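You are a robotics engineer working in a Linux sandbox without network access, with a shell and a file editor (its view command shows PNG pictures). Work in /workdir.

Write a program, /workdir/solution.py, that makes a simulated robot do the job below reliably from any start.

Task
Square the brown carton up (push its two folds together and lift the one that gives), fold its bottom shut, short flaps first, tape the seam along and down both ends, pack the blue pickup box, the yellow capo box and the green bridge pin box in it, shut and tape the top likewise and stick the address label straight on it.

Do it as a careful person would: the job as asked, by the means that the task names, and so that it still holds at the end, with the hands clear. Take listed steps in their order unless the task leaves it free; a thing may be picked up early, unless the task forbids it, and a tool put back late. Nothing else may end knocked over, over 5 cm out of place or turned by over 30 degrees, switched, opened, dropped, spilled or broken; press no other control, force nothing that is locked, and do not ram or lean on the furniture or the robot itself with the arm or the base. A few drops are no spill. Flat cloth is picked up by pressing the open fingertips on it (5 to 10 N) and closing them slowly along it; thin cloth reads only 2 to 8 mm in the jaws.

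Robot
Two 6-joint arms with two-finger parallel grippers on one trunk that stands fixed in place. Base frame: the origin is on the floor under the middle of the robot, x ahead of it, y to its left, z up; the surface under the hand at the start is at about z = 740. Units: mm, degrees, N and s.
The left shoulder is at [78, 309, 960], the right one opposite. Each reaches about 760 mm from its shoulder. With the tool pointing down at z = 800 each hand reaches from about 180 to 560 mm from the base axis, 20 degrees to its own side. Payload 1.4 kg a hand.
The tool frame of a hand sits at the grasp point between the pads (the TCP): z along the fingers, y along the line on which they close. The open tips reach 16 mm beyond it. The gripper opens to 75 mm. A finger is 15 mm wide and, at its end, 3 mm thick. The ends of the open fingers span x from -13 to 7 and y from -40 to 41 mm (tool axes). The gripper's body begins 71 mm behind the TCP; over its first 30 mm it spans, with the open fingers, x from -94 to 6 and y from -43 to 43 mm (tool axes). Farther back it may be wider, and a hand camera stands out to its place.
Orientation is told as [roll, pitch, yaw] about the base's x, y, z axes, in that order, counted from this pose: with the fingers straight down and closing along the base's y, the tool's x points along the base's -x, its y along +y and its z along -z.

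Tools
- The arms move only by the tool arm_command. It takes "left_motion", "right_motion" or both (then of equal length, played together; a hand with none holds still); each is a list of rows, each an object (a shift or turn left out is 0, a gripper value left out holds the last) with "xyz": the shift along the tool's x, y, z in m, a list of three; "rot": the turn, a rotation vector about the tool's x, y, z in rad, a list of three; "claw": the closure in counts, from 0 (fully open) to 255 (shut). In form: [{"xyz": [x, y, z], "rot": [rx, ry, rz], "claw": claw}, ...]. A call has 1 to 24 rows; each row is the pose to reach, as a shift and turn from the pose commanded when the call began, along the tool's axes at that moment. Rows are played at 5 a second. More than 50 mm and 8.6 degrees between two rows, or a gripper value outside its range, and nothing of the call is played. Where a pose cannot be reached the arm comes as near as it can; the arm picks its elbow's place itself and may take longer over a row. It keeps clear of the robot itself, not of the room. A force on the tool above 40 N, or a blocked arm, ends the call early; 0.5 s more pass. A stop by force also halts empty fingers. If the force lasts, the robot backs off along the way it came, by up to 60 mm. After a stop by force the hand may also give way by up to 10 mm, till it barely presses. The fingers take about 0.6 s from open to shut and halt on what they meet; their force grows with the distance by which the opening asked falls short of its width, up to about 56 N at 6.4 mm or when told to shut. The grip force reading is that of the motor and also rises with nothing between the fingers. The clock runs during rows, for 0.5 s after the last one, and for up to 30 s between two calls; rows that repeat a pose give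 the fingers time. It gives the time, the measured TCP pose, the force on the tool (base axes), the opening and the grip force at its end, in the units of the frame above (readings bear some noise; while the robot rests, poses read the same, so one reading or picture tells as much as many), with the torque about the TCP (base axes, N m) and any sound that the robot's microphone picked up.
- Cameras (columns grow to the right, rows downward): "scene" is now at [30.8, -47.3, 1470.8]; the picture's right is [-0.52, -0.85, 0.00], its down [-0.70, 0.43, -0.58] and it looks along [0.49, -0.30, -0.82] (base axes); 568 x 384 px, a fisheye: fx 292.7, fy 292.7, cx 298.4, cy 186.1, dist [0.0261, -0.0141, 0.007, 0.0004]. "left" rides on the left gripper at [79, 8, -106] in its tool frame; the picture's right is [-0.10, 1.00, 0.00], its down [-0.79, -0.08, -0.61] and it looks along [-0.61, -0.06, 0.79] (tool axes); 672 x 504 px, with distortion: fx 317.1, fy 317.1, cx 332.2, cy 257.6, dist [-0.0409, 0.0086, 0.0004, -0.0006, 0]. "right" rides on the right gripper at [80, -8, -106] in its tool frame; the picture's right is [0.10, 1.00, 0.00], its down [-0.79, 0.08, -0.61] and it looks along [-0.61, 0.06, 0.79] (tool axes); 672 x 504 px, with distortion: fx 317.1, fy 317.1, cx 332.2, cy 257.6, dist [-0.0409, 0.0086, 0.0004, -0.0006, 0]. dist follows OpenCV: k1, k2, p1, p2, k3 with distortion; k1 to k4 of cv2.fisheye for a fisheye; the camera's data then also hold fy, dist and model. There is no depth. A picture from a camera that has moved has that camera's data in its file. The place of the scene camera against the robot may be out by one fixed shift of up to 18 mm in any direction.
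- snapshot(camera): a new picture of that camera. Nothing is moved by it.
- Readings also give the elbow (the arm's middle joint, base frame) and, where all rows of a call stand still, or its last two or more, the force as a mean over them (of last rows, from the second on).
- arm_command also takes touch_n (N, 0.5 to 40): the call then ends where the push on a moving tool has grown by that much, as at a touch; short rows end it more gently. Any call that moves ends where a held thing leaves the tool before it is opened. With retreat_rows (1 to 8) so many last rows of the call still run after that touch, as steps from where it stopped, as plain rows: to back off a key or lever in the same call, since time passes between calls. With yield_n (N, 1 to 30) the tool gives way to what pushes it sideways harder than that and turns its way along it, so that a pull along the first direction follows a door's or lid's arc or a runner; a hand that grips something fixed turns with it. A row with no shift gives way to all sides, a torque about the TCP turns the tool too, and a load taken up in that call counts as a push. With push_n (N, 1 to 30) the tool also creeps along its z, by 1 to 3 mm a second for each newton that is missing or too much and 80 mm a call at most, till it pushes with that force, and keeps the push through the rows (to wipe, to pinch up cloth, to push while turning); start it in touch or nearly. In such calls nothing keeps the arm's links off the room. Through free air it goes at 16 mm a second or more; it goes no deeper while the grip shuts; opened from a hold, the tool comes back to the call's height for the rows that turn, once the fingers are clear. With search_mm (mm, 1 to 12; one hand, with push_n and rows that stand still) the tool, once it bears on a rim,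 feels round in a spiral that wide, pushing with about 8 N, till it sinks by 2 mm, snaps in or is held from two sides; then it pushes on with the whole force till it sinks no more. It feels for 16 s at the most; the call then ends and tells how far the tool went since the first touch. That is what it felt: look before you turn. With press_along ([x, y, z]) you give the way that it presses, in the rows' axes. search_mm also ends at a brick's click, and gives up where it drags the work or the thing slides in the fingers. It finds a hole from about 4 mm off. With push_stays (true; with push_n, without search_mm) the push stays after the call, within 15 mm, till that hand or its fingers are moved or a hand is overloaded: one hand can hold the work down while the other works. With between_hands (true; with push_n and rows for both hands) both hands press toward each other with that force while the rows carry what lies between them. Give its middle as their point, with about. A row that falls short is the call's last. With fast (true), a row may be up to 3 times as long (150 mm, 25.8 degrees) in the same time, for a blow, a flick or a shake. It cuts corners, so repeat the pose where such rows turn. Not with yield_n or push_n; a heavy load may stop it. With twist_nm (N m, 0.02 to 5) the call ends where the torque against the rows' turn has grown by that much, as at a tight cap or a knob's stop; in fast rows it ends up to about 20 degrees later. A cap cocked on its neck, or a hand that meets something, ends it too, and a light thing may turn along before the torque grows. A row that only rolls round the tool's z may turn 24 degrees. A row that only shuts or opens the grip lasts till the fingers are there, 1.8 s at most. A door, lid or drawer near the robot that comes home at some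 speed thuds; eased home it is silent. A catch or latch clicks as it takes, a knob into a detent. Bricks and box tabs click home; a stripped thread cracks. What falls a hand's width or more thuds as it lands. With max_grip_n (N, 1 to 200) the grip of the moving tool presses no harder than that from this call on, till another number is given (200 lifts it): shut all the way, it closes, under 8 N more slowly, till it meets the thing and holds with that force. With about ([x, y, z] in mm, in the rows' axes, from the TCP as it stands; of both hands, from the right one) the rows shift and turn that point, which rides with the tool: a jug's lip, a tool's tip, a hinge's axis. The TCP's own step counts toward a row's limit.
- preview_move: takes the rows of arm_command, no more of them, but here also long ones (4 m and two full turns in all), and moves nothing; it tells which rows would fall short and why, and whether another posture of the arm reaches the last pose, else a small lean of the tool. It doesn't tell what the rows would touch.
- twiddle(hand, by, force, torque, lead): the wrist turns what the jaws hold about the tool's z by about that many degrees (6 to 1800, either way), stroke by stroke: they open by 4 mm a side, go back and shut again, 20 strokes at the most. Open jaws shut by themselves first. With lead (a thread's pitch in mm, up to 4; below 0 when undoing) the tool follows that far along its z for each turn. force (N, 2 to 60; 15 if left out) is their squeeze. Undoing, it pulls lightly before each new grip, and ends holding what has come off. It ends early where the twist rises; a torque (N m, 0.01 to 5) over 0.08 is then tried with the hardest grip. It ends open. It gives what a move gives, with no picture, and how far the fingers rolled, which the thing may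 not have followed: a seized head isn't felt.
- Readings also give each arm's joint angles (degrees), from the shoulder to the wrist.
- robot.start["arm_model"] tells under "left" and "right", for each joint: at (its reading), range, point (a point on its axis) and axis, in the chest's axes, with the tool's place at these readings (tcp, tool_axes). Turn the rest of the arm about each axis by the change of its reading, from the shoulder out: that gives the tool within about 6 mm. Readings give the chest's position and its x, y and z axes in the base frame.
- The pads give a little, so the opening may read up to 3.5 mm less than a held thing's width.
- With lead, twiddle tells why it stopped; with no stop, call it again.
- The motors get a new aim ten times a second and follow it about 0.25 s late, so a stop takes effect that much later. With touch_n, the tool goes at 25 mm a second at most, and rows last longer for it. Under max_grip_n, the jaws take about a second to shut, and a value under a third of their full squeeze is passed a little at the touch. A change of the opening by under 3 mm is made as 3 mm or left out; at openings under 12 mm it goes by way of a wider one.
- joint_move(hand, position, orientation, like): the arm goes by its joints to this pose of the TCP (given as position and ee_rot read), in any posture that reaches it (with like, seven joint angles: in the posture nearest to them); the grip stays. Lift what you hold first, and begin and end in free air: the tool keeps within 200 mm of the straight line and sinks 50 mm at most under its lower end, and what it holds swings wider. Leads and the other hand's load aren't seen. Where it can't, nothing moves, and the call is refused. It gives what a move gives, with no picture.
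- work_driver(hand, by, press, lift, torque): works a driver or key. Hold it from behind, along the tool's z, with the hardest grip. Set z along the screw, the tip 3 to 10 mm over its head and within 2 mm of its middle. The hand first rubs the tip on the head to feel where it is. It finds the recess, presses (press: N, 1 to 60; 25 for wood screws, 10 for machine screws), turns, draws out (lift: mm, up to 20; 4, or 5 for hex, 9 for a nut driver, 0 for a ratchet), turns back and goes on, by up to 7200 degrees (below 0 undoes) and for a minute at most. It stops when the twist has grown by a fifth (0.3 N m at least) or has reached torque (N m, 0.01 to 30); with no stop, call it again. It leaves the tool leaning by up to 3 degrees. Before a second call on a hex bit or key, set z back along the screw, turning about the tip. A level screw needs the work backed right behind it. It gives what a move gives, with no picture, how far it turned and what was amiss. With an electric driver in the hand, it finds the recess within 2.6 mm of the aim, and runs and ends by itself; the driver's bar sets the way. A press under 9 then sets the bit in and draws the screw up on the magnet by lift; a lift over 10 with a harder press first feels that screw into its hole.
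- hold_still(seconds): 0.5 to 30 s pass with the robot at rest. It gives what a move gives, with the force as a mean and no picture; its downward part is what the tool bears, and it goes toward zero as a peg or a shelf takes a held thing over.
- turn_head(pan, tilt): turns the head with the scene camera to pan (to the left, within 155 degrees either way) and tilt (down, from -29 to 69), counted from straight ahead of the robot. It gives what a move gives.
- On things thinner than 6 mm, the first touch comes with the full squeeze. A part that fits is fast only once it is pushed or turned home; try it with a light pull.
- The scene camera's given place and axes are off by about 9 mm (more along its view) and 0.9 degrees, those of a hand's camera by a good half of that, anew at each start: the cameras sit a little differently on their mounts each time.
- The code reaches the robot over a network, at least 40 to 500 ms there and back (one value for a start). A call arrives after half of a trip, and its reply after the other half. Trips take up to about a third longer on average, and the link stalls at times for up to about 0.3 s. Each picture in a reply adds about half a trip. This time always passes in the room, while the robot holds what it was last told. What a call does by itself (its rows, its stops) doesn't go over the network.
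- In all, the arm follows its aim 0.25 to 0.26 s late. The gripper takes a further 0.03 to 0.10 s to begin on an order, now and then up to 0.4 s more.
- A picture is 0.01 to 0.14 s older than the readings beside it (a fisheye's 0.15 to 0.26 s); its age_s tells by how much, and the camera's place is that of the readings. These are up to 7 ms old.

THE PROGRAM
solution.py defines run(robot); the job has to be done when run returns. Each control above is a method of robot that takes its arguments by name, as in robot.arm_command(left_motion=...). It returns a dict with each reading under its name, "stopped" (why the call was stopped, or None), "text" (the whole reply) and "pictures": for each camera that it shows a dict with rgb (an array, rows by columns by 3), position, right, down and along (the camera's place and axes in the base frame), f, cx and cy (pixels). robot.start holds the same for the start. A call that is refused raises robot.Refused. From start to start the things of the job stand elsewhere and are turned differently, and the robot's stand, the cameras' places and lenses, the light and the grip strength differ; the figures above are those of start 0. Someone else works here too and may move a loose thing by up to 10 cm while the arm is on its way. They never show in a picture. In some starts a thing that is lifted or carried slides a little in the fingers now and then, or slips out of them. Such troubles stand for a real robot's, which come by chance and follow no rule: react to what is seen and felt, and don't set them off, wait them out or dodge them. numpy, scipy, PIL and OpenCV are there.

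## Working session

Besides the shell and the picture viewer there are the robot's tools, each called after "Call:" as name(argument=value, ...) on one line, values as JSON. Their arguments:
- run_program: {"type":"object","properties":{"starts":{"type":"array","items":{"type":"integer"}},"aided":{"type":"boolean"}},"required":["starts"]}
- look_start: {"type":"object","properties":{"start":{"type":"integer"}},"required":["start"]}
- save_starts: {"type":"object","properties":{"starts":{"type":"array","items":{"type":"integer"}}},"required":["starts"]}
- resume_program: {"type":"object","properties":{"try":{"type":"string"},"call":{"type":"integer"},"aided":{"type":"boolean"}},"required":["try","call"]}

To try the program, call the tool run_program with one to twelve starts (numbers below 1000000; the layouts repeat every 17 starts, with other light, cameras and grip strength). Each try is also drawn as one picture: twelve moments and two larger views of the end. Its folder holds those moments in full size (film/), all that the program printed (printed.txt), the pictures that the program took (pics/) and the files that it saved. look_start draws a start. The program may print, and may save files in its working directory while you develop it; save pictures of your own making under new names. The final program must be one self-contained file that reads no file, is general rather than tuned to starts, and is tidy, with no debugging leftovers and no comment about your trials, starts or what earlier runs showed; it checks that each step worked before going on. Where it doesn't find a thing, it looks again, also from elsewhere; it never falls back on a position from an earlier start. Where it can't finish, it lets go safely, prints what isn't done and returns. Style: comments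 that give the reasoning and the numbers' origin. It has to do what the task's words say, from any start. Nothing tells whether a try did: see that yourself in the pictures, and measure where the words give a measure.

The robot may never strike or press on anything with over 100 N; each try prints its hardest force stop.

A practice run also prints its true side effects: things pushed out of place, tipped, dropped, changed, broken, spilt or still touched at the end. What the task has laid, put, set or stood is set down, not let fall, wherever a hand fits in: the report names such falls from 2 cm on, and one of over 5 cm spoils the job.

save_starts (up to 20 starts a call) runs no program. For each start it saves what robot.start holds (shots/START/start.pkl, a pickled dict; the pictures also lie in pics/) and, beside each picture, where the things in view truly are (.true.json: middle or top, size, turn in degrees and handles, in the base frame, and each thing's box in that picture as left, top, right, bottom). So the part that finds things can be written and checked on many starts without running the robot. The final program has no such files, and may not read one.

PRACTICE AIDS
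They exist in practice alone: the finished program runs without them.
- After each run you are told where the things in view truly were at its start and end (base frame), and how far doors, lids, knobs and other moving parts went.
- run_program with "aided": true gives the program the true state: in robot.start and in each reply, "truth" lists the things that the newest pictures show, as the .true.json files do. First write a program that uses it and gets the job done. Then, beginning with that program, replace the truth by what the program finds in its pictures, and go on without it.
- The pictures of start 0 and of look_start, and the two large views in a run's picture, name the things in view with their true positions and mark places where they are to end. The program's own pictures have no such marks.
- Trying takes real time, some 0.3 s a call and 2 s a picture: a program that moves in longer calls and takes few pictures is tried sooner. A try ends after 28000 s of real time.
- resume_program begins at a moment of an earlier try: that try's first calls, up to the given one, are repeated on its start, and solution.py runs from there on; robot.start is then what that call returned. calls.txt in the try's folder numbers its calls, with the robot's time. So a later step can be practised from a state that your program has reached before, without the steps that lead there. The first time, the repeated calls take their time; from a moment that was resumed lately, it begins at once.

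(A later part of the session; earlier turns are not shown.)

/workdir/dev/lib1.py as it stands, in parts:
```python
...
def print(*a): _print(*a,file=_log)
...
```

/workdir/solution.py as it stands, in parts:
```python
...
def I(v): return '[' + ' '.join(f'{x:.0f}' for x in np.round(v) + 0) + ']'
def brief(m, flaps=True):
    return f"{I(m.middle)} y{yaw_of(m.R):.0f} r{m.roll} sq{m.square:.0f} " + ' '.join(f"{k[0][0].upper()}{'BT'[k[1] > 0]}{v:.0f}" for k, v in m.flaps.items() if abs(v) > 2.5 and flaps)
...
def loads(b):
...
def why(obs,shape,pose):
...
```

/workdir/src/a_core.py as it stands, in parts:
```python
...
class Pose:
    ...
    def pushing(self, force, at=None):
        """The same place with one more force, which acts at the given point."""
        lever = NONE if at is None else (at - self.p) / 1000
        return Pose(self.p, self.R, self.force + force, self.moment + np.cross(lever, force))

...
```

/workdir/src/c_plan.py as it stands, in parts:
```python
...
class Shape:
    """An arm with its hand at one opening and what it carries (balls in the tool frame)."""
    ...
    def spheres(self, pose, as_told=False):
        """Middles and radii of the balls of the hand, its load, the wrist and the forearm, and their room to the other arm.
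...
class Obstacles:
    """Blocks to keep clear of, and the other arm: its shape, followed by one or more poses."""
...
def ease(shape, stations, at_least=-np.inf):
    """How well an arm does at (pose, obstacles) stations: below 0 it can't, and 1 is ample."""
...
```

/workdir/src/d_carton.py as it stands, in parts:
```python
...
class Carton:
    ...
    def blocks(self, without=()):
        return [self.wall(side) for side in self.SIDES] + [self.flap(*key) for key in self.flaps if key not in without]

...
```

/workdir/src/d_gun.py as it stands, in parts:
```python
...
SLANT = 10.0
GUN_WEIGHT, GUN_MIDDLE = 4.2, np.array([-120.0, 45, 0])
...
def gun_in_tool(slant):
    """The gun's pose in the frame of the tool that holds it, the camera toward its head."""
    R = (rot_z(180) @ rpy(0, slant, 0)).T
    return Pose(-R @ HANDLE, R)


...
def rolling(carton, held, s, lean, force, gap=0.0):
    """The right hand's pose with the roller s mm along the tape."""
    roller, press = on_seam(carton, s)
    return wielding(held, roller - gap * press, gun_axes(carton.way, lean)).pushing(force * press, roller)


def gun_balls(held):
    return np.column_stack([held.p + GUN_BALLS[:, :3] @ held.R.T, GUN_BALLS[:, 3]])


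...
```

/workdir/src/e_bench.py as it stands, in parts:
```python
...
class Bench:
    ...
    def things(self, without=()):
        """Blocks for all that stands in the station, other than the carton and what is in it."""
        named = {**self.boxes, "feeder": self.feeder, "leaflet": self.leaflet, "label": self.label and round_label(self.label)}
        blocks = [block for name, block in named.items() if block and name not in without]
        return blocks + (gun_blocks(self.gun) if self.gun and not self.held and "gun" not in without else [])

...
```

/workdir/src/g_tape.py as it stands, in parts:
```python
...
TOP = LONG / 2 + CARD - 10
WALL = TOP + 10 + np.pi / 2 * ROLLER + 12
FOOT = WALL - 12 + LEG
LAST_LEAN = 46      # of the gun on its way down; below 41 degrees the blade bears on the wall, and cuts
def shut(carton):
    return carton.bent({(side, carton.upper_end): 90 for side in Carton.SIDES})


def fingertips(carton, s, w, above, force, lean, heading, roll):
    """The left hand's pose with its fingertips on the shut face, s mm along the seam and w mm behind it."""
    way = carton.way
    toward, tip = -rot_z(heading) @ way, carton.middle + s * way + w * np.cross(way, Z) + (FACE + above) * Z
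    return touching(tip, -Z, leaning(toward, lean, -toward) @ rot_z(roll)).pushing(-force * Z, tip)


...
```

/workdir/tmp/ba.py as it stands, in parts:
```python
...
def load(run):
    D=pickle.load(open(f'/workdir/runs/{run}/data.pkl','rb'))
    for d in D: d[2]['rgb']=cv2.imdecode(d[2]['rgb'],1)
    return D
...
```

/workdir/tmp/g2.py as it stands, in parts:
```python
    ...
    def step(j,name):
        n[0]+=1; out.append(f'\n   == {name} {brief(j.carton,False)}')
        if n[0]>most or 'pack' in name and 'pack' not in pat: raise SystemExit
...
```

```bash
cd /workdir; grep -E "^==|TROUBLE|watch|^choose (move the carton|turn)" runs/112_start92/log.txt | awk '/turn the carton from 270|from 90 to|tape the bottom/{f=1} f' | cut -c1-190 | head -42; echo; grep -B6 -A3 "blocked" runs/112_start95/log.txt | grep -v ^route | cut -c1-200 | head -30
```

```text
== 278 place the carton to tape the bottom #1 (486 s)
choose move the carton NONE
278 TROUBLE no way to move the carton
   292 watch [469 -176 865] y-59 r270 sq88 FB42 RB87 BB42 BT-3 LB88 | err [2 1 -1] [0 0 0] sq0 
== 292 place the carton to tape the bottom #2 (505 s)
choose move the carton NONE
292 TROUBLE no way to move the carton
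   305 watch [468 -177 866] y-59 r270 sq88 FB42 RB86 BB39 BT-3 LB88 | err [1 0 0] [0 0 0] sq1 
== 305 tape the bottom #1 (525 s)
   408 watch [487 -177 867] y-49 r270 sq86 FB71 RB89 BB87 BT-3 LB88 | err [1 1 1] [0 0 0] sq-2 TRUE FB90
   414 watch [488 -178 867] y-49 r270 sq86 FB83 RB88 BB87 BT-3 LB88 | err [2 -1 1] [0 0 0] sq-1 TRUE FB90
== 414 tape the bottom #2 (675 s)
   517 watch [509 -177 867] y-43 r270 sq86 FB83 RB88 BB90 BT-3 LB96 | err [1 0 0] [0 0 0] sq-1 TRUE FB90 LB90
   523 watch [509 -179 866] y-43 r270 sq86 FB90 RB90 BB90 BT-3 LB90 | err [2 -1 0] [0 0 0] sq-1 
== 523 turn the carton from 270 to 90 degrees #1 (825 s)
choose turn the carton 0.84 [50, 15, 0] 
choose turn the carton -2.74 [32, -50, -30] station 4/6 room -5 q[-6 71 15 92 60 -79] gap 5 to 17 [591 -255 865] by [-48 20 -27 0]
523 TROUBLE no way to turn the carton
   536 watch [508 -178 865] y-43 r270 sq87 FB90 RB90 BB90 BT-3 LB90 | err [1 0 -1] [0 0 0] sq-0 
== 536 place the carton to turn the carton from 270 to 90 degrees #1 (841 s)
choose move the carton 1.0 [70] 
   562 watch [466 -225 867] y-42 r270 sq88 FB90 RB90 BB90 BT-3 LB90 | err [1 -1 1] [0 0 0] sq0 
== 562 turn the carton from 270 to 90 degrees #2 (872 s)
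choose turn the carton 0.84 [40, 15, 0] 
choose turn the carton -0.65 [32, -50, -30] station 4/6 room -1 q[-12 62 35 89 60 -86] gap 5 to 17 [548 -301 865] by [-48 20 -27 0]
562 TROUBLE no way to turn the carton
   575 watch [466 -225 867] y-42 r270 sq87 FB90 RB90 BB90 BT-3 LB90 | err [2 -1 1] [0 0 0] sq-0 
== 575 place the carton to turn the carton from 270 to 90 degrees #2 (893 s)
   594 watch [434 -221 867] y-85 r270 sq88 FB90 RB90 BB90 BT-3 LB90 | err [2 0 1] [0 0 0] sq0 
== 594 turn the carton from 270 to 90 degrees #3 (922 s)
choose turn the carton 0.81 [40, 15, 0] 
choose turn the carton 1.0 [40, -30, 0] 
   611 watch [446 -221 821] y-82 r180 sq88 FB90 FT-4 RB90 BB90 BT-3 LB90 LT4 | err [1 0 2] [0 0 0] sq1 
== 611 turn the carton from 180 to 90 degrees #1 (946 s)
   637 watch [441 -219 793] y-82 r90 sq87 FB90 FT-3 RB90 BB90 BT3 LB90 | err [1 0 0] [0 0 0] sq-0 
== 637 pack the blue pickup box #1 (981 s)
   663 watch [441 -219 793] y-82 r90 sq87 FB90 FT-3 RB90 BB90 BT3 LB90 | err [1 0 0] [0 0 0] sq-0 
== 663 pack the blue pickup box #2 (1010 s)
   696 watch [440 -220 793] y-82 r90 sq87 FB90 FT-4 RB90 BB90 BT3 LB90 | err [0 -1 0] [0 0 0] sq-0 
== 696 make room #1 (1055 s)
   709 watch [439 -220 794] y-82 r90 sq87 FB90 FT-3 RB90 BB90 LB90 | err [1 -1 1] [0 1 0] sq-0 
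== 709 pack the yellow capo box #1 (1077 s)

== 224 fold the back bottom flap #1 (377 s)
choose hold a long flap 1.0 15 
recheck 0.9 [-0.5  1.3 -0.7]
   227 close [428 -232 866] y-85 r270 sq88 RB89 RT3 BB-4 BT-4 LB91 LT3 | err [0 2 0] [0 0 0] sq0 
seize flap 2.5 53.0
236 STOP stopped in row 21 (left hand): the arm was blocked; the commanded pose is now the measured one
236 TROUBLE stopped in row 21 (left hand): the arm was blocked; the commanded pose is now the measured one
pinned left [-1.2  7.9  4.4] [-0.5 -0.4 -0.1]
pinned right [-0.  0.  0.] [-0.  0.  0.]
--
      held [ 2.4 -1.7  4.2 -0.1] 0.82
   310 in hand upright centre [8 -1 -2] handle [7 1 -3] tilt 89 90 w 22.0
choose hold the flaps shut 1.0 42 
recheck 0.91 [-2.9  1.5  0.7]
   313 close [479 -181 867] y-55 r270 sq88 FB43 RB88 RT3 BB42 BT-4 LB89 LT3 | err [-1 2 1] [0 0 0] sq1 
324 STOP stopped in row 1 (left hand): the arm was blocked (hand on something outside); the commanded pose is now the m
324 TROUBLE stopped in row 1 (left hand): the arm was blocked (hand on something outside); the commanded pose is now the measured one
      held [ 0.1 -0.5 -0.  -0.1] 0.8
```

```bash
cd /workdir; sed -n 1,290p src/f_carton.py
```

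```text
# ------------------------------------------------------ work on the carton

# Where the carton stands for each kind of work: the ys and yaws for Bench.spot. Elsewhere a wrist comes
# to its limit, or an arm too near the other one.
FOR_SHORT_FLAPS = (-180, -165, -130), (-88, -88, -86)
FOR_LONG_FLAPS = (-260, -240, -210), (-90, -88, -84)
FOR_PACKING = (-225, -225, -215), (-82, -82, -82)
FOR_TAPE = (-320, -230, -180), (-77, -60, -55)
SLANTS = (22, 15, 8, 0, -8)


def pinching(arm, flap, end, slant, along, depth, back=0):
    """The pose at which a hand holds a long flap: coming from its own side, slanted to the flap's edge."""
    inward, u = -end * flap.R[:, 1], flap.R[:, 0] * arm.side * np.sign(flap.R[1, 0])
    return Pose(flap.p - (along + 10 * back) * u + (depth - FLAP / 2 - back * (depth + 22)) * inward,
                axes(cosd(slant) * u + sind(slant) * inward, cosd(slant) * inward - sind(slant) * u))


def by_corner(arm, carton, side, angle, force, back, slant):
    """The pose at which a hand holds an upper long flap by its corner, and presses down 64 mm inside the wall."""
    end, wall = carton.upper_end, carton.wall(side)
    pose = pinching(arm, carton.flap(side, end, angle), end, slant, LONG / 2 - 14 + 42 * back, 12)
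    return pose.pushing(-force * Z, pose.p + (64 - (pose.p - wall.p) @ wall.R[:, 2]) * wall.R[:, 2])


class Folder(Bench):
    """The steps that square, turn and fold the carton."""

    @property
    def weight(self):
        """Of the carton with what is in it (N)."""
        return 1.0 + 1.3 * len(self.packed)

    def square_up(self, higher):
        """Pushes the folds together, lifts the right one, and bends it far over: a crease gives back 50 degrees.

        The flat carton lies 2 degrees off dead centre, which leaves the push a lever of 3 mm. Half a millimetre
        of that is lost for each one by which a finger misses the hinge in the middle of a fold's thickness.
        So both hands lean, and poke the hinges with one corner of a fingertip, while the fingers' heel on the
        table sets its height. As the right fold opens, its layers make a notch in which that corner stays.
        """
        body, left, right = self.body, self.left, self.right
        level = rot_z(yaw_of(self.carton.R))
        u, flat = level[:, 0], self.carton.square < 4.5
        start, deeper = (2, 0) if flat else (min(self.carton.square, 80), 7)    # once open, it yields to any push

        def at(angle):
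            """The carton on its way up; it is pushed to the right to make room for the left hand."""
            return Carton(np.r_[self.carton.p[:2], TABLE + CARD] + np.interp(angle, (88, 92), (0, 85)) * u, level, angle)

        def jaws(roll, R):
            """The opening of the right jaws that brings the upper fingertip to the height of the hinge."""
            return flat * ((CARD + WIDE * sind(2) + higher) / (sind(roll) * R[2, 2]) - 6)

        def hold(angle, force, y, roll, R):
            out, up = (np.interp(angle, (70, 88), span) for span in ((0, 4), (0, 25)))
            spot = at(angle).at(-LONG / 2 - out, y, up)
            down = np.interp(angle, (55, 70), (7, 0)) * (force > 0)     # planted on the table, it stands firm
            return poking(spot, u, R @ rpy(-np.interp(angle, (88, 92), (roll, 57)), 0, 0)).pushing(force * u - down * Z, spot)

        def lead(angle, force, y, roll, R):
            spot = at(angle).at(LONG / 2 + WIDE * cosd(angle) + deeper, y, WIDE * sind(angle) - deeper)
            along = unit(at(angle).at(-LONG / 2, y) - spot) - np.interp(angle, (100, 150), (0, 1)) * Z
            down = np.interp(angle, (2, 4, 20, 50), (2.5, 0, 0, 2)) * (force > 0)
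            tilt = rpy(np.interp(angle, (20, 60), (roll if flat else 18, 3)), 0, 0)
            spot = spot - force * u     # between them, the links give a millimetre for each newton
            return poking(spot, -u, R @ tilt, jaws(roll, R)).pushing(force * unit(along) - down * Z, spot)

        def ways(y):
            """The ease of the worse hand, and each hand's way to push, so far from the middle of the folds."""
            found = {}
            for arm, pose, stages in ((left, hold, ((46, 20, 88), (92, 6, 92))), (right, lead, ((46, 8, 46), (88, 5, 88), (92, 5, 92), (135, 8, 135)))):
                shape, options = self.shape(arm, 9 * (arm is right)), []
                # Yawed outward and pitched forward, a fingertip leads with its near corner, which is the lower one.
                for roll, pitch, yaw in itertools.product((28, 33, 38, 43), (0, 8, 16, 24), (8, 18, 28, 38)):
                    way = (y, roll, level @ rot_z(90 - arm.side * yaw) @ rot_y(-pitch))
                    stations = [(pose(start, 0, *way).shifted(8 * arm.side * u + 25 * Z), near[2]), (pose(start, 20, *way), near[2])]
                    stations += [(pose(angle, force, *way), near[state]) for angle, force, state in stages]
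                    options.append((pitch / 100 + yaw / 150 + abs(roll - 40) / 50, shape, stations, way))
                found[arm] = easiest(options)
                DEV.chose(f'push the {arm.name} fold', found[arm][0], 0)  #dev
            return min(found[left][0], found[right][0]), {arm: way for arm, (_, way) in found.items()}

        near, room, best = {a: self.around(at(a)) for a in (2, 46, 88, 92, 135)}, -np.inf, None
        for y in (0, -25, 25, -42, 42):
            if room < 0.4:
                room, best = max((room, best), ways(y), key=lambda found: found[0])
        if room < -0.5:
            raise Unreachable("no way to push the folds")

        def both(angle, force):
            return {left: hold(angle, force, *best[left]), right: lead(angle, force, *best[right])}

        def beside(up):
            return {arm: pose.shifted((5 + deeper) * arm.side * u + up * Z) for arm, pose in both(start, 0).items()}

        def push(*steps):
            """Goes through (angle, force) steps, each but the first with the number of rows that it takes.

            Tells by how much the hands have come nearer to each other than they were meant to.
            """
            rows = [both(*row) for a, b in zip(steps, steps[1:]) for row in np.linspace(a[:2], b[:2], b[2] + 1)[1:]]
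            body.play({arm: [row[arm] for row in rows] for arm in body.arms})
            ahead = sum((arm.goal.p - arm.pose.p) @ u * arm.side for arm in body.arms)
            DEV.note('   ', steps[-1], 'ahead', round(ahead, 1), *[I(arm.pose.p - arm.goal.p) for arm in body.arms], right.width)  #dev
            if ahead > 35:
                raise Trouble("a finger has slipped off its fold")
            return ahead

        self.approach(lambda: beside(25), {left: 0, right: jaws(*best[right][1:])})
        self.expected = at(92).folded(85)
        body.move(beside(4), speed=30)
        body.settle(left, right, within=2)
        body.move({left: beside(-2)[left].pushing(-5 * Z), right: beside(-2)[right].pushing(-2 * Z * flat)}, speed=15)
        DEV.note('    landed', *[(arm.pose.p - arm.goal.p - 2 * Z).round(1) for arm in body.arms], right.width)  #dev
        if flat:
            most = min(22, *(10 * MOST_LEAD / arm.lead(pose) for arm, pose in both(2, 10).items()))     # what the softer arm can give
            # Pressed on the table, the right fingers would stick and then leap; so they skim up to their fold.
            skimming = both(2, 0)[right].shifted((right.pose.p[2] + 0.5 - both(2, 0)[right].p[2]) * Z)
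            body.move({right: [skimming.shifted(out * u) for out in (5, -5)]}, speed=10)
            push((2, 3), (2, 9, 5), (2, 9, 2))
            shut = push((2, 9), (4, 10, 3), (11, 11, 5), (11, 11, 1))
            DEV.opening(self, push, most)  #dev
            push((11, 11), (13, most, 6), (14, most, 4), (22, 14, 4))
            if push((22, 14), (36, 10, 5), (36, 10, 2)) < shut - 8:     # open so far, it is 16 mm shorter
                push((36, 10), (4, 8, 10), (2, 0, 4))
                raise Trouble("the carton does not open")
            push((36, 10), (54, 6, 6), (88, 3, 12), (88, 3, 2))
        else:
            push((start, 1), (start, np.interp(start, (10, 50), (11, 5)), 5), (max(start, 54), 5, 14), (88, 3, 12), (88, 3, 2))
        body.settle(left, within=6)     # on the table, the fingertip would jam as it pushes on
        DEV.peek(self, 88)  #dev
        push((88, 3), (92, 3, 9), (120, 4, 10), (133, 4, 7), (133, 5, 3))
        DEV.peek(self, 137)  #dev
        push((133, 5), (129, 3, 4), (92, 0, 10))
        body.move({left: left.goal.shifted(-25 * u + 15 * Z), right: right.goal.shifted(40 * u + 10 * Z)}, speed=60)

    # ---------------------------------------------------------------- turning

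    def slide(self, goal):
        """Moves the carton over the table between the fingertips, low down, where they don't skew it."""
        body, sense = self.body, np.sign(turn_of(goal.R @ self.carton.R.T)[2])
        way = self.carton.way_to(goal, 12)
        near = [(carton, self.around(carton)) for carton in way[::2]]

        def press(arm, carton, gap, lean, aside, follow, spin):
            wall = carton.wall(arm.name)
            spot = wall.at(z=-CARD / 2) + wall.R[:, :2] @ (-np.round(wall.R[2, :2]) * (wall.half[:2] - 32))
            spot = spot + 32 * sense * arm.side * np.cross(Z, carton.R[:, 0])       # off the middle, to turn it
            u = rot_z(aside) @ (follow * carton.R[:, 0] + (1 - follow) * way[6].R[:, 0])
            return touching(spot, wall.R[:, 2], leaning(-arm.side * u, lean, np.cross(u, Z)) @ rot_z(spin)).shifted(-gap * wall.R[:, 2])

        hows = {}
        for arm in body.arms:
            shape = self.shape(arm, 0)
            hows[arm] = best_of([(abs(how[0] - 32) / 60 + abs(how[1]) / 100 + (1 - how[2]) / 10 + abs(how[3]) / 200, shape,
                                  [(press(arm, carton, 0, *how), around) for carton, around in near] +
                                  [(press(arm, carton, 15, *how), around) for carton, around in (near[0], near[-1])], how)
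                                 for how in itertools.product((26, 32, 40, 50, 62), (0, 15, -15, 30, -30, -45), (1, 0.5, 0), (0, 45, -45))],
                                "slide the carton")
        self.approach(lambda: {arm: press(arm, self.carton, 15, *how) for arm, how in hows.items()}, dict.fromkeys(hows, 0))
        self.expected = goal = self.carton.set_down(goal.middle, goal.R)
        way = self.carton.way_to(goal, 8 + int(off_place(self.carton, goal) / 12))
        body.move({arm: press(arm, way[0], -5, *how) for arm, how in hows.items()}, speed=30)
        body.play({arm: [press(arm, carton, -5, *how).pushing(1.5 * self.weight * carton.wall(arm.name).R[:, 2])
                         for carton in way[:1] * 2 + way + way[-1:]] for arm, how in hows.items()})
        body.move({arm: press(arm, goal, 15, *how) for arm, how in hows.items()}, speed=40)

    def nudge(self, goal):
        """Pushes the carton toward the goal with one fingertip. Its weight rests about 85 mm from its middle, so a push beside that turns it."""
        def spot_on(carton, side, along, up):
            wall = carton.wall(side)
            level = unit(np.cross(Z, wall.R[:, 2]))
            return wall.at(z=-CARD / 2) + sum(t * (abs(u @ wall.R) @ wall.half - 18) * u for t, u in ((along, level), (up, Z))), wall.R[:, 2]

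        def pushed(by, *where):
            """The carton at five stages of a push that is so long."""
            way = [self.carton]
            for _ in range(4):
                spot, inward = spot_on(way[-1], *where)
                lever = np.cross(spot - way[-1].middle, inward)[2] / 85
                step = by / 4 / (1 + lever ** 2)
                way.append(way[-1].set_down(way[-1].middle + step * inward, rot_z(np.degrees(step * lever / 85)) @ way[-1].R))
            return way

        def press(carton, gap, where, heading, lean, spin):
            spot, inward = spot_on(carton, *where)
            toward = rot_z(heading) @ spot_on(self.carton, *where)[1]
            return touching(spot, inward, leaning(toward, lean, toward) @ rot_z(spin)).shifted(-gap * inward)

        options, things = [], self.things()
        shapes = {arm: self.shape(arm, 0) for arm in self.body.arms}
        for by, *where in itertools.product((35, 70), Carton.SIDES, (-1, -0.5, 0, 0.5, 1), (-1, 0)):
            way = pushed(by, *where) if abs(self.carton.wall(where[0]).R[2, 2]) < 0.5 else [self.carton]
            gain = sum(sign * (np.linalg.norm(carton.middle - goal.middle) + 2 * abs(yaw_of(carton.R) - yaw_of(goal.R)))
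                       for sign, carton in ((1, way[0]), (-1, way[-1])))
            if gain > 10 and room_between(way[-1].blocks(), things) > min(5, room_between(way[0].blocks(), things)):
                near = [(carton, gap, self.around(carton)) for carton, gap in ((way[0], 15), (way[-1], 0))]
                for how in itertools.product(range(-100, 101, 20), (25, 40, 55, 70), (0, 90, -90, 180)):
                    stations = [(press(carton, gap, where, *how), around) for carton, gap, around in near]
                    options += [(2 - gain / 50 + abs(how[0]) / 200 + abs(how[2]) / 600, shape, stations, (arm, by, where, how))
                                for arm, shape in shapes.items()]
        arm, by, where, how = best_of(options, "move the carton")
        self.approach(lambda: {arm: press(self.carton, 15, where, *how)}, {arm: 0})
        way = pushed(by, *where)
        self.expected = way[-1]
        self.body.move({arm: [press(carton, 0, where, *how) for carton in way] + [press(way[-1], 15, where, *how)]}, speed=30)

    def mid_table(self, carton):
        return self.spot(carton, *(FOR_PACKING if self.taped else FOR_SHORT_FLAPS))

    def place(self, goal):
        try:
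            self.slide(goal)
        except Unreachable:
            self.nudge(goal)

    def stand_up(self, roll, may_slide):
        """Takes the lying carton by its upper flap on the robot's side, and rolls it over until that end is up.

        The hand starts 25 degrees ahead, which the flap's crease gives, so the wrist has that much less to turn.
        Where the hand can't get at the flap, the carton is only slid to a better place.
        """
        body, arm = self.body, self.left
        key = ("front", 1) if roll == UPRIGHT else ("back", -1)
        goal = self.mid_table(self.carton.placed(0, 0, 0, roll))
        bends = np.interp(range(25), (0, 16, 24), (25, 25, 0))

        def grasp(carton, bend, back, slant, along):
            flap, u = carton.flap(*key, -bend), carton.R[:, 0]
            inward = -key[1] * flap.R[:, 1]
            return Pose(flap.p + along * u + (18 - FLAP / 2 - 40 * back) * inward - back * 10 * u,
                        axes(cosd(slant) * u + sind(slant) * inward, inward))

        def entry(carton, back, *how):
            return Pose(grasp(carton, -carton.flaps[key], back, *how).p, grasp(carton, bends[0], back, *how).R)

        options, shape, things = [], self.shape(arm, 30), self.things()
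        places = [self.carton.placed(goal.middle[0] + dx, goal.middle[1] + dy, yaw)
                  for dx in (-25, 0, 25) for dy in (-20, 15) for yaw in (-108, -98, -88)] if may_slide else []
        for first in [self.carton] + places:
            way = first.way_to(goal, 6)
            near = [self.around(carton, [key]) for carton in way]
            cost = off_place(first, self.carton) / 2000 + 0.3 * (first is not self.carton)
            cost += np.linalg.norm((first.middle - goal.middle)[:2]) / 400
            cost += max(0, 10 - min(room_between(carton.blocks(), things) for carton in way)) / 8
            for how in itertools.product((22, 30, 40, 50), (0, -20, -40)):
                stations = [(entry(first, back, *how), near[0]) for back in (1, 0)] + [(grasp(goal, 0, 1, *how), near[-1])]
                stations += [(grasp(carton, bend, 0, *how), around) for carton, bend, around in zip(way, bends[::4], near)]
                options.append((cost + abs(how[1] + 20) / 150 + abs(how[0] - 30) / 60, shape, stations, (first, *how)))
        while True:
            first, *how = best_of(options, "stand the carton up")
            if first is self.carton:
                break
            try:
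                return self.slide(first)
            except Unreachable:
                options = [option for option in options if option[-1][0] is not first]
        self.approach(lambda: {arm: entry(self.carton, 1, *how)}, {arm: 40})
        body.move({arm: entry(self.carton, 0, *how)}, speed=50)
        body.move({arm: grasp(self.carton, bends[0], 0, *how)}, speed=30, widths={arm: 0})
        self.seize(arm, "flap", 1.2, 6)
        self.expected = goal = self.carton.set_down(goal.middle, goal.R)
        body.play({arm: [grasp(carton, bend, 0, *how).pushing(0.6 * Z) for carton, bend in zip(self.carton.way_to(goal, 24), bends)]})
        body.move({arm: [grasp(goal, 0, 0, *how)] * 3})
        body.grip({arm: 24})
        body.move({arm: grasp(goal, 0, 1, *how)}, speed=60)

    def tip_over(self, toward, least):
        """Turns the carton a quarter about its length, on the shortest way toward the given roll.

        The fingertips squeeze its ends off its middle of mass, on the side that is to come up, so it swings
        round by its own weight as they lift it. Meanwhile they creep up the walls by some 15 mm; they start
        twice as far from the corner. A harder squeeze would make the soft arms dodge sideways.
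        """
        body, force = self.body, 5.0
        roll = self.carton.roll + (90 if (toward - self.carton.roll) % 360 == 90 else -90)
        # Lying, it is wanted 45 cm off: then the left hand gets at its near flap without touching the trunk.
        goal = self.spot(self.carton.placed(0, 0, 0, toward), *FOR_PACKING, lambda there: (roll != toward) * max(0, 450 - there.middle[0]) / 60)
        yaw = yaw_of(goal.R) if roll % 180 else (yaw_of(goal.R) + yaw_of(self.carton.R)) / 2
        goal = self.carton.placed(*goal.middle[:2], yaw, roll)
        pivot = 46 * goal.R[2, 1:] - self.carton.R[2, 1:] * [3, 8]
        near = [(carton, self.around(carton)) for carton in self.carton.way_to(goal, 3)]

        def press(arm, carton, gap, lean, aside, spin):
            inward = -arm.side * carton.R[:, 0]
            spot = carton.middle + carton.R @ [arm.side * (LONG / 2 + CARD), *pivot]
            R = leaning(rot_z(aside) @ inward, lean, np.cross(carton.R[:, 0], Z)) @ rot_z(spin)
```

```bash
cd /workdir; awk '/== 305 /{f=1} /== 414 /{f=0} f' runs/112_start92/log.txt | grep -v -E "^route|^box|^label|^gun|held" | cut -c1-150 | head -60; sed -n 176,379p src/g_tape.py
```

```text
== 305 tape the bottom #1 (525 s)
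choose brace -0.31 (85, 66, 75, -40, -90)
   309 gun  gun err [-1 -3 5]
seize gun 21.8 52.5
   324 in hand taken centre [2 1 -5] handle [2 1 -5] tilt 0 0 w 21.8
ways up 23 [0.3]
   331 in hand upright centre [4 -4 0] handle [3 -2 2] tilt 92 91 w 21.8
choose hold the flaps shut 1.0 42 
recheck 0.89 [-1.   1.8  3. ]
   334 close [467 -175 869] y-59 r270 sq88 FB42 RB86 BB41 BT-3 LB86 | err [0 2 3] [0 0 0] sq0 
      345 shut l err [-3 -4 -4] F [1 0 -12]
      351 roll [-182 -5 2] err [-1 1 0] w 21.8 L [-3 -4 -4] 0
      352 roll [-144 -5 6] err [3 -1 -2] w 21.8 L [-3 -5 -3] 2
      353 roll [-104 0 0 12] err [0 1 3] w 21.8 L [-3 -4 -4] 2
      357 roll [-104 0 2] err [0 0 0] w 21.8 L [-3 -4 -4] 3
      358 roll [-10 0 7] err [-9 0 0] w 21.8 L [-3 -4 -4] 5
      363 roll [104 35 7] err [-7 -4 0] w 21.8 L [-2 0 -1] 11
      364 roll [104 46 0 5] err [1 0 0] w 21.8 L [-2 0 -1] 11
      366 roll [104 46 2] err [2 1 0] w 21.8 L [-2 0 -1] 11
      371 roll [147 46 0 6] err [5 9 13] w 21.8 L [0 0 -6] 11
372 TEXT ['the left forearm leant on something, up to 4 N']
      372 roll [147 46 0 6] err [0 4 11] w 21.8 L [0 0 -6] 11
373 TEXT ['the left forearm leant on something, up to 5 N']
      373 roll [147 46 0 6] err [-3 0 10] w 21.8 L [0 0 -6] 11
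374 TEXT ['the left forearm leant on something, up to 7 N']
      374 roll [147 46 0 6] err [-8 -3 10] w 21.8 L [1 1 -5] 11
376 TEXT ['the left forearm leant on something, up to 6 N']
377 TEXT ['the left forearm leant on something, up to 9 N']
378 TEXT ['the left forearm leant on something, up to 11 N']
379 TEXT ['the left forearm leant on something, up to 13 N']
380 TEXT ['the left forearm leant on something, up to 14 N']
381 TEXT ['the left forearm leant on something, up to 14 N']
      381 roll [147 46 2] err [-3 5 12] w 22.1 L [5 5 -6] 11
382 TEXT ['the left forearm leant on something, up to 13 N']
      382 roll [187 46 5] err [-28 -27 -25] w 21.8 L [2 3 -6] 11
383 TEXT ['heard: snap']
      383 roll [187 33 5] err [-30 -40 -37] w 21.8 L [2 3 -6] 12
      384 roll [187 44 0 8] err [20 -16 -42] w 21.8 L [3 1 -6] 12
   397 in hand back centre [1 3 -6] handle [1 5 -7] tilt 1 0 w 21.8
carton 0.74 [ 485.7 -175.1  867. ] 270
carton 0.83 [ 487.2 -176.6  866.7] 270
   408 watch [487 -177 867] y-49 r270 sq86 FB71 RB89 BB87 BT-3 LB88 | err [1 1 1] [0 0 0] sq-2 TRUE FB90
      tape 1 1
      tape 42 41
      tape 6 0
tape [1.0, 0.98, 0.0] [True, True, False] Counter({'rip': 11, 'snap': 1})
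carton 0.86 [ 487.9 -177.8  866.6] 270
   414 watch [488 -178 867] y-49 r270 sq86 FB83 RB88 BB87 BT-3 LB88 | err [2 -1 1] [0 0 0] sq-1 TRUE FB90
dry spot 0.17 [441 -224 802] y-86 r90 sq90 
dry spot 0.41 [477 -180 802] y-55 r90 sq90 
dry gun spot (array([ 0.,  0., -0.]), np.float64(0.0)) 0.0

    def take_gun(self):
        body, arm = self.body, self.right
        self.approach(lambda: {arm: self.at_handle(self.gun, 70)}, {arm: 60}, self.recheck_gun)
        body.move({arm: self.at_handle(self.gun)}, speed=50)
        body.settle(arm, within=2)
        self.seize(arm, "gun", 16, 27, max_grip_n=200)
        self.hold_gun(gun_in_tool(SLANT))
        DEV.in_hand(self, 'taken')  #dev
        body.move({arm: [self.at_handle(self.gun, up) for up in (0, 80)]}, speed=60)

    def ways_up(self, last):
        """Ways to stand the gun up, the most careful one first.

        It is turned round level before its handle rises, and kept low and over the station: should it
        slip, it then falls on its plate, and on nothing else.
        """
        arm, held, ways = self.right, self.held, []
        start, end = (Pose(pose.p + pose.R @ held.p, pose.R @ held.R) for pose in (arm.goal, last))
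        yaw, heading = yaw_of(start.R), 180 + wrap(atan2d(end.R[1, 2], end.R[0, 2]) - 180)
        yaw, rise = heading - (heading - yaw + 60) % 360 + 60, turn_of(rot_z(-heading) @ end.R)
        for late, *bulge in itertools.product((0.55, 0.35, 0.1), (0, -45, -90, -135), (60, 30, 0, -40), (0, 45, 100)):
            stops, harm = [], 1.5 * (0.55 - late) + bulge[2] / 150
            for t in np.arange(1, 8) / 8:
                level, up = rot_z(yaw + t * (heading - yaw)), max(0, t - late) / (1 - late)
                R = level @ turn(up * rise)
                roller = (1 - t) * (start.p + start.R @ GUN_MIDDLE) + t * (end.p + end.R @ GUN_MIDDLE) - R @ GUN_MIDDLE
                roller = np.r_[roller[:2], (1 - up) * start.p[2] + up * end.p[2]] + np.sqrt(4 * t * (1 - t)) * np.array(bulge)
                stops.append(wielding(held, roller, R))
                harm += (max(0, self.border - STATION - (roller + level @ [-295, 32, 0])[1]) / 300 +
                         max(0, self.front + 60 - (roller + level @ GUN_MIDDLE)[0]) / 100)
            if min(map(arm.room, stops)) > 4:
                ways.append((harm, stops))
        DEV.note('ways up', len(ways), np.round(sorted(w[0] for w in ways)[:1], 2))  #dev
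        return [stops for _, stops in sorted(ways, key=lambda way: way[0])]

    def put_gun_down(self):
        body, arm = self.body, self.right
        self.recheck_hold(strict=False)
        # If it has slid in the jaws, the wrist may not get it quite back to where it lay.
        slid = (self.held.p @ self.held.R + HANDLE)[0] * self.gun.R[:, 0]
        self.gun = max((self.gun.shifted(t * slid) for t in (0, 0.5, 1)),
                       key=lambda gun: min(2, *(arm.room(wielding(self.held, gun.p + up * Z, gun.R)) for up in (0, 70))))
        self.travel({arm: wielding(self.held, self.gun.p + 70 * Z, self.gun.R)}, exact=False)
        self.recheck_hold(strict=False)
        grasp = wielding(self.held, self.gun.p, self.gun.R)
        body.move({arm: grasp.shifted(40 * Z)}, speed=60)
        body.settle(arm, within=2)
        DEV.in_hand(self, 'back')  #dev
        body.move({arm: [grasp.shifted(8 * Z)]}, speed=50)
        body.move({arm: [grasp, grasp.pushing(-arm.weight * Z, grasp.p + grasp.R @ arm.weight_at)]}, speed=15)
        arm.load, arm.weight, self.held = None, 0.0, None
        body.move({arm: grasp})
        body.grip({arm: 55})
        body.move({arm: grasp.shifted(70 * Z)}, speed=80)

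    def taping(self, carton, things):
        """The ease of the hardest part of a strip, and how the left hand steadies the carton for its last leg."""
        held, carton = gun_in_tool(SLANT), shut(carton)
        gun, hand, free = Shape(self.right, 22, gun_balls(held)), Shape(self.left, 0), Obstacles(things)
        way = [rolling(carton, held, *step) for step in (
            (TOP, LAST_LEAN, 0), (WALL, LAST_LEAN, 6), (FOOT + 5, LAST_LEAN, 5), (FOOT + 5, 33, 5), (FOOT + 5, 44, 0, 8),
            (-FOOT, -5, 0, 50), (-FOOT, -5, 6), (-TOP, 0, 7), (TOP, 35, 7))]
        way = [pose.pushing(GUN_WEIGHT * Z, pose.p + pose.R @ (held.p + held.R @ GUN_MIDDLE)) for pose in way]
        own = ease(gun, [(pose, free) for pose in way], -1)
        if own <= -1:
            return own, None
        behind = Obstacles(things + carton.blocks(), (gun, *way[:3]))
        found, how = easiest([(abs(how[0] - 50) / 300 + how[1] / 200 + how[2] / 100 + abs(how[3] + 30) / 300 + abs(how[4]) / 600, hand,
                               [(fingertips(carton, *how[:2], above, force, *how[2:]), behind) for above, force in ((0, 13), (30, 0))], how)
                              for how in itertools.product((50, 85), (45, 58, 66), (46, 54, 62, 75), (-40, -55, -70), (0, -45, -90))])
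        return min(own, found), how

    def spot_for_tape(self, carton, without=()):
        def hardship(there):
            key = (*np.round(there.middle / [1, 1, 30]), round(yaw_of(there.R)))
            if key not in self.eases:
                self.eases[key] = self.taping(there, [self.leaflet])[0]
            return 1.5 * max(0, 0.8 - self.eases[key])
        return self.spot(carton, *FOR_TAPE, hardship, without)

    def hold_shut(self):
        """Presses both long flaps down with the left hand, a fingertip on each; the jaws close as they sink.

        The leaning hand would slide back along the seam; a seventh of the force, pushed along it, stops that.
        """
        body, arm = self.body, self.left

        def straddle(above, force, lean):
            return fingertips(self.carton, 60, 0, above, force, lean, 0, 0).pushing(-force / 7 * self.carton.way)

        shape, free = self.shape(arm, 40), self.around(shut(self.carton))
        beside = self.around(shut(self.carton), other=(self.shape(self.right), rolling(self.carton, self.held, -10, 0, 7)))
        lean = best_of([(lean / 100, shape, [(straddle(70, 0, lean), free), (straddle(0, 14, lean), beside)], lean)
                        for lean in (34, 38, 42, 46, 52, 60)], "hold the flaps shut", -1.5)
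        self.approach(lambda: {arm: straddle(75, 0, lean)}, {arm: OPEN})
        for above, force, width in ((42, 0, OPEN), (25, 5, 62), (13, 8, 44), (3, 12, 28), (0, 14, 18)):
            body.move({arm: straddle(above, force, lean)}, speed=30, widths={arm: width})
        DEV.watched(self, 'shut', arm)  #dev
        if abs(arm.pose.p[2] - arm.goal.p[2]) > 18:
            raise Trouble("the long flaps don't go down together")
        self.expected, self.carton = self.carton, shut(self.carton)

    def lay_strip(self, brace):
        """Lays one strip: up the right end, along the seam and down the left end.

        The tape sticks under 4 N or more. On an edge that push would throw the soft arm off its way,
        so the roller goes round the edges just clear of them. Tells for each part if the tape was heard to come off the roll.
        """
        body, left, right = self.body, self.left, self.right
        aside, marks = Pose([330, 380, 1080], rpy(0, -30, 10)), [len(body.heard)]

        def gun(*step):
            return rolling(self.carton, self.held, *step)

        def roll(*steps, speed=30):
            """Goes through (s, lean, force, gap) steps; the left hand bears a third of the push against an end."""
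            paths = {right: right.line([gun(*step) for step in steps], speed)}
            against = [hold.pushing(-row.force * [1, 1, 0] / 3) for row in paths[right]]
            if hold.force.any() and any(np.linalg.norm(pose.force - left.goal.force) > 0.9 for pose in against):
                paths[left] = against
            body.play(paths)
            DEV.rolled(self, steps[-1])  #dev

        def beyond(s):
            """How far the roller is from where it should be."""
            return right.pose.p + right.pose.R @ self.held.p - on_seam(self.carton, s)[0]

        def feel(s, lean):
            """Rests the roller on a face, too lightly to stick, and so learns where that face is."""
            self.recheck_hold()
            body.settle(right)
            for _ in range(5):
                roll((s, lean, 0), (s, lean, 2), speed=15)
                press = on_seam(self.carton, s)[1]
                farther = beyond(s) @ press
                self.carton = self.carton.moved(self.carton.middle + farther * press, self.carton.R)
                if abs(farther) < 3:
                    return
            raise Trouble("the roller does not find the carton")

        def round_edge(first, last):
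            """Goes from one (s, lean, gap) to the other."""
            roll((*first[:2], 0, 0), *[(s, lean, 0, gap) for s, lean, gap in np.linspace(first, last, 5)])

        def let_go():
            body.move({left: [Pose(left.pose.p, left.goal.R), Pose(left.pose.p + 45 * unit(Z - left.goal.R[:, 2]), left.goal.R)]}, speed=60)

        self.travel({right: gun(-FOOT, -5, 0, 50)}, exact=False, preferred=self.ways_up(gun(-FOOT, -5, 0, 50)))
        self.recheck_hold()
        DEV.in_hand(self, 'upright')  #dev
        self.hold_shut()
        hold = left.goal
        body.move({right: gun(-FOOT, -5, 0, 10)}, speed=60)
        feel(-FOOT, -5)
        roll((-FOOT, -5, 6), (-WALL, -5, 6))
        round_edge((-WALL, -5, 6), (-TOP, 0, 12))     # at this end the flaps may gape a little
        marks.append(len(body.heard))
        feel(-TOP, 0)
        roll((-TOP, 0, 7), (-10, 0, 7))
        # Half of the strip holds the flaps. The left hand makes room, and comes back behind the gun.
        let_go()
        self.travel({left: aside}, {left: 0}, exact=False)
        hold = left.goal
        self.recheck_hold()
        roll((TOP, 35, 7))
        marks.append(len(body.heard))
        roll((TOP, 35, 2), (TOP, LAST_LEAN, 0, 5))
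        feel(TOP, LAST_LEAN)
        self.travel({left: fingertips(self.carton, *brace[:2], 30, 0, *brace[2:])})
        body.move({left: [fingertips(self.carton, *brace[:2], 0, force, *brace[2:]) for force in (0, 14)]}, speed=25)
        hold = left.goal
        round_edge((TOP, LAST_LEAN, 6), (WALL + 3, LAST_LEAN, 6))
        for _ in range(3):
            if beyond(WALL + 3)[2] > 4.5:       # it rests on the edge: the carton has crept along with it
                self.carton = self.carton.moved(self.carton.middle + 6 * self.carton.way, self.carton.R)
                roll((WALL - 6, LAST_LEAN, 0, 6), (WALL + 3, LAST_LEAN, 0, 6))
        feel(WALL + 3, LAST_LEAN)
        roll((WALL + 3, LAST_LEAN, 5), (FOOT + 5, LAST_LEAN, 5))
        roll((FOOT + 5, 33, 5))
        roll((FOOT + 5, 44, 0), (FOOT + 5, 44, 0, 8))
        let_go()
        self.travel({left: aside}, exact=False)
        body.move({right: gun(FOOT, 30, 0, 35).shifted(90 * Z)}, speed=80)
        self.expected = None
        return ["rip" in body.heard[first:last] for first, last in zip(marks, [*marks[1:], None])]

    def tape(self):
        found, brace = self.taping(self.carton, self.things(["gun"]))
        DEV.note('choose brace', round(found, 2), brace)  #dev
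        if found < -1:
            raise Unreachable("no way to tape the carton")
        self.take_gun()
        heard = self.lay_strip(brace)
        self.put_gun_down()
        views, carton = self.watch(), self.carton
        end = carton.middle - LONG / 2 * carton.way
        views += self.look_from(self.right, [end - far * carton.way + [back, 0, up] for far, back, up in
                                             ((230, -40, 150), (200, -100, 160), (180, -160, 170), (160, -200, 200))], end)
        shares = [sound if share is None else share for share, sound in zip(tape_shown(views, shut(carton), self.things()), heard)]
        DEV.note('tape', np.round(shares, 2).tolist(), heard, collections.Counter(self.body.heard))  #dev
        if min(shares) > 0.7 and min(carton.flaps[side, carton.upper_end] for side in ("front", "back")) > 58:     # a loose one is at 45
            self.taped.add(carton.upper_end)
            self.carton = shut(carton)
```

```bash
cd /workdir; cat > tmp/brace.py <<'EOF'
import glob,re,sys
rows=[]
for f in sorted(sum((glob.glob(f'/workdir/runs/{r}_*/log.txt') for r in sys.argv[1:]),[])):
    cur=None; last=None; step=''
    for l in open(f):
        if ' watch ' in l: last=l.split('watch ')[1].split(' r')[0]
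        if l.startswith('=='): cur=None; step=l
        if l.startswith('choose brace'):
            cur=[f.split('/')[-2],step.split()[4],last,float(l.split()[2]),l.split(None,3)[3].strip(),0,'',''] ; rows.append(cur)
        m=re.search(r'(\w+ \w+) leant on something, up to (\d+)',l)
        if m and cur: cur[5]=max(cur[5],int(m[2])); cur[6]=m[1]
        elif m: print('other lean',f.split('/')[-2],step.strip(),m[0])
        if cur and 'roll [187 46 5]' in l: cur[7]=l.split('err ')[1].split(' w')[0]
rows.sort(key=lambda r:r[3])
for r in rows:
    if r[3]<0.3 or r[5]: print(*r)
print(len(rows), sum(r[3]>=0.3 for r in rows))
import collections; print(collections.Counter(r[4] for r in rows).most_common(8))
EOF
python3 tmp/brace.py 104 105 106 107 112
```

```text
other lean 107_start78 == 427 make room #1 (700 s) right forearm leant on something, up to 5
other lean 107_start78 == 427 make room #1 (700 s) right forearm leant on something, up to 5
other lean 107_start78 == 427 make room #1 (700 s) right forearm leant on something, up to 5
other lean 107_start78 == 427 make room #1 (700 s) right forearm leant on something, up to 6
other lean 107_start78 == 427 make room #1 (700 s) right forearm leant on something, up to 6
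112_start92 bottom [468 -177 866] y-59 -0.31 (85, 66, 75, -40, -90) 14 left forearm [-28 -27 -25]
104_start43 top [373 -320 792] y-75 0.28 (85, 66, 75, -40, -45) 0  [-2 0 3]
107_start55 bottom [420 -224 866] y-59 1.0 (50, 66, 54, -40, -90) 8 left forearm [-1 2 -2]
78 76
[('(85, 58, 54, -40, -90)', 15), ('(85, 66, 46, -40, -45)', 12), ('(85, 66, 54, -40, -45)', 9), ('(85, 66, 75, -40, -45)', 8), ('(85, 66, 62, -40, -90)', 7), ('(50, 58, 54, -40, -45)', 5), ('(85, 58, 54, -40, -45)', 4), ('(85, 66, 54, -40, -90)', 3)]
```

```bash
cd /workdir; export OMP_NUM_THREADS=1 OPENBLAS_NUM_THREADS=1; cat > tmp/br2.py <<'EOF'
from off import *
for run,call,chosen in (('112_start92',305,(85, 66, 75, -40, -90)),('107_start55',None,(50, 66, 54, -40, -90))):
    h=pickle.load(open(f'/workdir/runs/{run}/states.pkl','rb'))
    call=call or [k for k,v in h.items() if v[0]=='tape the bottom'][0]
    job=loads(h[call][1])['job']; self=job; things=job.things(['gun'])
    held, carton = gun_in_tool(SLANT), shut(job.carton)
    gun, hand, free = Shape(self.right, 22, gun_balls(held)), Shape(self.left, 0), Obstacles(things)
    way = [rolling(carton, held, *step) for step in ((TOP, LAST_LEAN, 0), (WALL, LAST_LEAN, 6), (FOOT + 5, LAST_LEAN, 5), (FOOT + 5, 33, 5), (FOOT + 5, 44, 0, 8),(-FOOT, -5, 0, 50), (-FOOT, -5, 6), (-TOP, 0, 7), (TOP, 35, 7))]
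    way = [pose.pushing(GUN_WEIGHT * Z, pose.p + pose.R @ (held.p + held.R @ GUN_MIDDLE)) for pose in way]
    print(run,brief(carton,False),'own',[round(ease(gun,[(p,free)]),2) for p in way])
    behind = Obstacles(things + carton.blocks(), (gun, *way[:3]))
    for above,force in ((0,13),(30,0)):
        pose=fingertips(carton,*chosen[:2],above,force,*chosen[2:]); print('  ',why(behind,hand,pose))
    p,r,room=hand.spheres(fingertips(carton,*chosen[:2],0,13,*chosen[2:]))
    for w in way[:3]:
        m,rr,_=gun.spheres(w); d=cdist(p,m)-r[:,None]-rr; d=d[-5:]; i,j=np.unravel_index(d.argmin(),d.shape); print('   forearm ball',i,I(p[-5+i]),'to',j-len(m),I(m[j]),rr[j],round(d.min()))
    res=[]
    for how in itertools.product((20,50,85,100),(45,58,66),(38,46,54,62,75),(-10,-25,-40,-55,-70),(45,0,-45,-90,-135)):
        res.append((round(ease(hand,[(fingertips(carton,*how[:2],a,f,*how[2:]),behind) for a,f in ((0,13),(30,0))],-0.5),2),how))
    print(sorted(res,reverse=True)[:8])
EOF
dev/py tmp/br2.py; cat src/d_gun.py | sed -n 1,57p
```

```text
112_start92 [468 -177 866] y-59 r270 sq88  own [1.0, 1.0, 1.0, 1.0, 1.0, 1.0, 1.0, 1.0, 1.0]
   room 19 q[22 63 54 28 21 39] gap -1 to 17 [503 -159 916] by [7 8 4 0] other0 2 other1 20
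   room 19 q[22 61 51 33 21 39] gap 26 to 17 [503 -159 916] by [7 13 -10 0] other0 -0 other1 21
   forearm ball 2 [362 172 1109] to -16 [322 69 1151] 15.0 68
   forearm ball 3 [325 186 1130] to -16 [311 88 1127] 15.0 50
   forearm ball 2 [362 172 1109] to -16 [311 88 1084] 15.0 52
[(1.0, (100, 66, 75, -40, -135)), (np.float64(0.59), (100, 66, 75, -40, -90)), (np.float64(0.46), (100, 58, 75, -40, -135)), (np.float64(0.31), (100, 66, 75, -25, -135)), (np.float64(0.29), (100, 66, 62, -40, -135)), (np.float64(0.21), (85, 66, 75, -40, -135)), (np.float64(-0.03), (100, 58, 75, -40, -90)), (np.float64(-0.24), (100, 66, 75, -40, -45))]
107_start55 [420 -224 866] y-59 r270 sq87  own [1.0, 1.0, 1.0, 1.0, 1.0, 1.0, 1.0, 1.0, 1.0]
   room 21 q[36 58 47 37 45 39] gap 3 to 17 [456 -207 917] by [7 3 16 0] other0 15 other1 4
   room 12 q[36 58 40 44 45 39] gap 33 to 17 [456 -207 917] by [-8 3 16 0] other0 15 other1 8
   forearm ball 2 [343 115 1140] to -16 [272 21 1152] 15.0 69
   forearm ball 2 [343 115 1140] to -16 [260 40 1128] 15.0 63
   forearm ball 4 [279 161 1099] to -16 [260 40 1085] 15.0 64
[(1.0, (100, 66, 75, -25, -45)), (1.0, (100, 66, 75, -40, 0)), (1.0, (100, 66, 75, -40, -45)), (1.0, (100, 66, 75, -40, -90)), (1.0, (100, 66, 75, -40, -135)), (1.0, (100, 66, 75, -55, 0)), (1.0, (100, 66, 75, -55, -45)), (1.0, (100, 66, 75, -55, -90))]


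# ---------------------------------------------------------------- the tape gun
# Its axes: the origin in the middle of the roller, x from the handle toward the head, y toward the
# blade, z along the roller to the open side, which is up where it lies.

ROLLER = 12.0
ROLL, ROLL_RADIUS = np.array([-102.5, 60.3, 0]), 52.5
HANDLE = np.array([-182.0, 32, -5])
SLANT = 10.0
GUN_WEIGHT, GUN_MIDDLE = 4.2, np.array([-120.0, 45, 0])
GUN_BALLS = np.array([[*ROLL[:2] + 28 * np.array([cosd(a), sind(a)]), 0, 28] for a in range(0, 360, 45)] +
                     [[-x, 32, 0, 15] for x in (160, 190, 250, 285)] + [[-45, 22, z, 14] for z in (-16, 14)] +
                     [[0, 0, z, 9] for z in (-18, 16)])


def gun_in_tool(slant):
    """The gun's pose in the frame of the tool that holds it, the camera toward its head."""
    R = (rot_z(180) @ rpy(0, slant, 0)).T
    return Pose(-R @ HANDLE, R)


def wielding(held, roller, R):
    """The tool's pose for a pose of the gun."""
    tool = R @ held.R.T
    return Pose(roller - tool @ held.p, tool)


def gun_axes(way, lean):
    """The gun upright on its way, the blade behind, the handle leaning ahead."""
    x, y = -sind(lean) * way - cosd(lean) * Z, -cosd(lean) * way + sind(lean) * Z
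    return np.column_stack([x, y, np.cross(x, y)])


def on_seam(carton, s):
    """The roller's middle, and the way that it presses, s mm along the tape from the middle of the seam."""
    way = carton.way
    flat, arc = LONG / 2 + CARD, np.pi / 2 * ROLLER
    bend = np.sign(s) * np.clip(90 * (abs(s) - flat) / arc, 0, 90)
    out = cosd(bend) * Z + sind(bend) * way
    return carton.middle + np.clip(s, -flat, flat) * way + (FACE - max(0, abs(s) - flat - arc)) * Z + ROLLER * out, -out


def rolling(carton, held, s, lean, force, gap=0.0):
    """The right hand's pose with the roller s mm along the tape."""
    roller, press = on_seam(carton, s)
    return wielding(held, roller - gap * press, gun_axes(carton.way, lean)).pushing(force * press, roller)


def gun_balls(held):
    return np.column_stack([held.p + GUN_BALLS[:, :3] @ held.R.T, GUN_BALLS[:, 3]])


def gun_blocks(gun):
    """Blocks round the handle, the roll and the head of the lying gun."""
    return [Block(gun.p + gun.R @ [x, y, 1], gun.R @ rot_z(angle), size) for x, y, angle, size in (
        (-231, 32, 0, [126, 30, 40]), (-111, 65, 0, [88, 88, 58]), (-41, 15, -25, [115, 40, 58]))]
```

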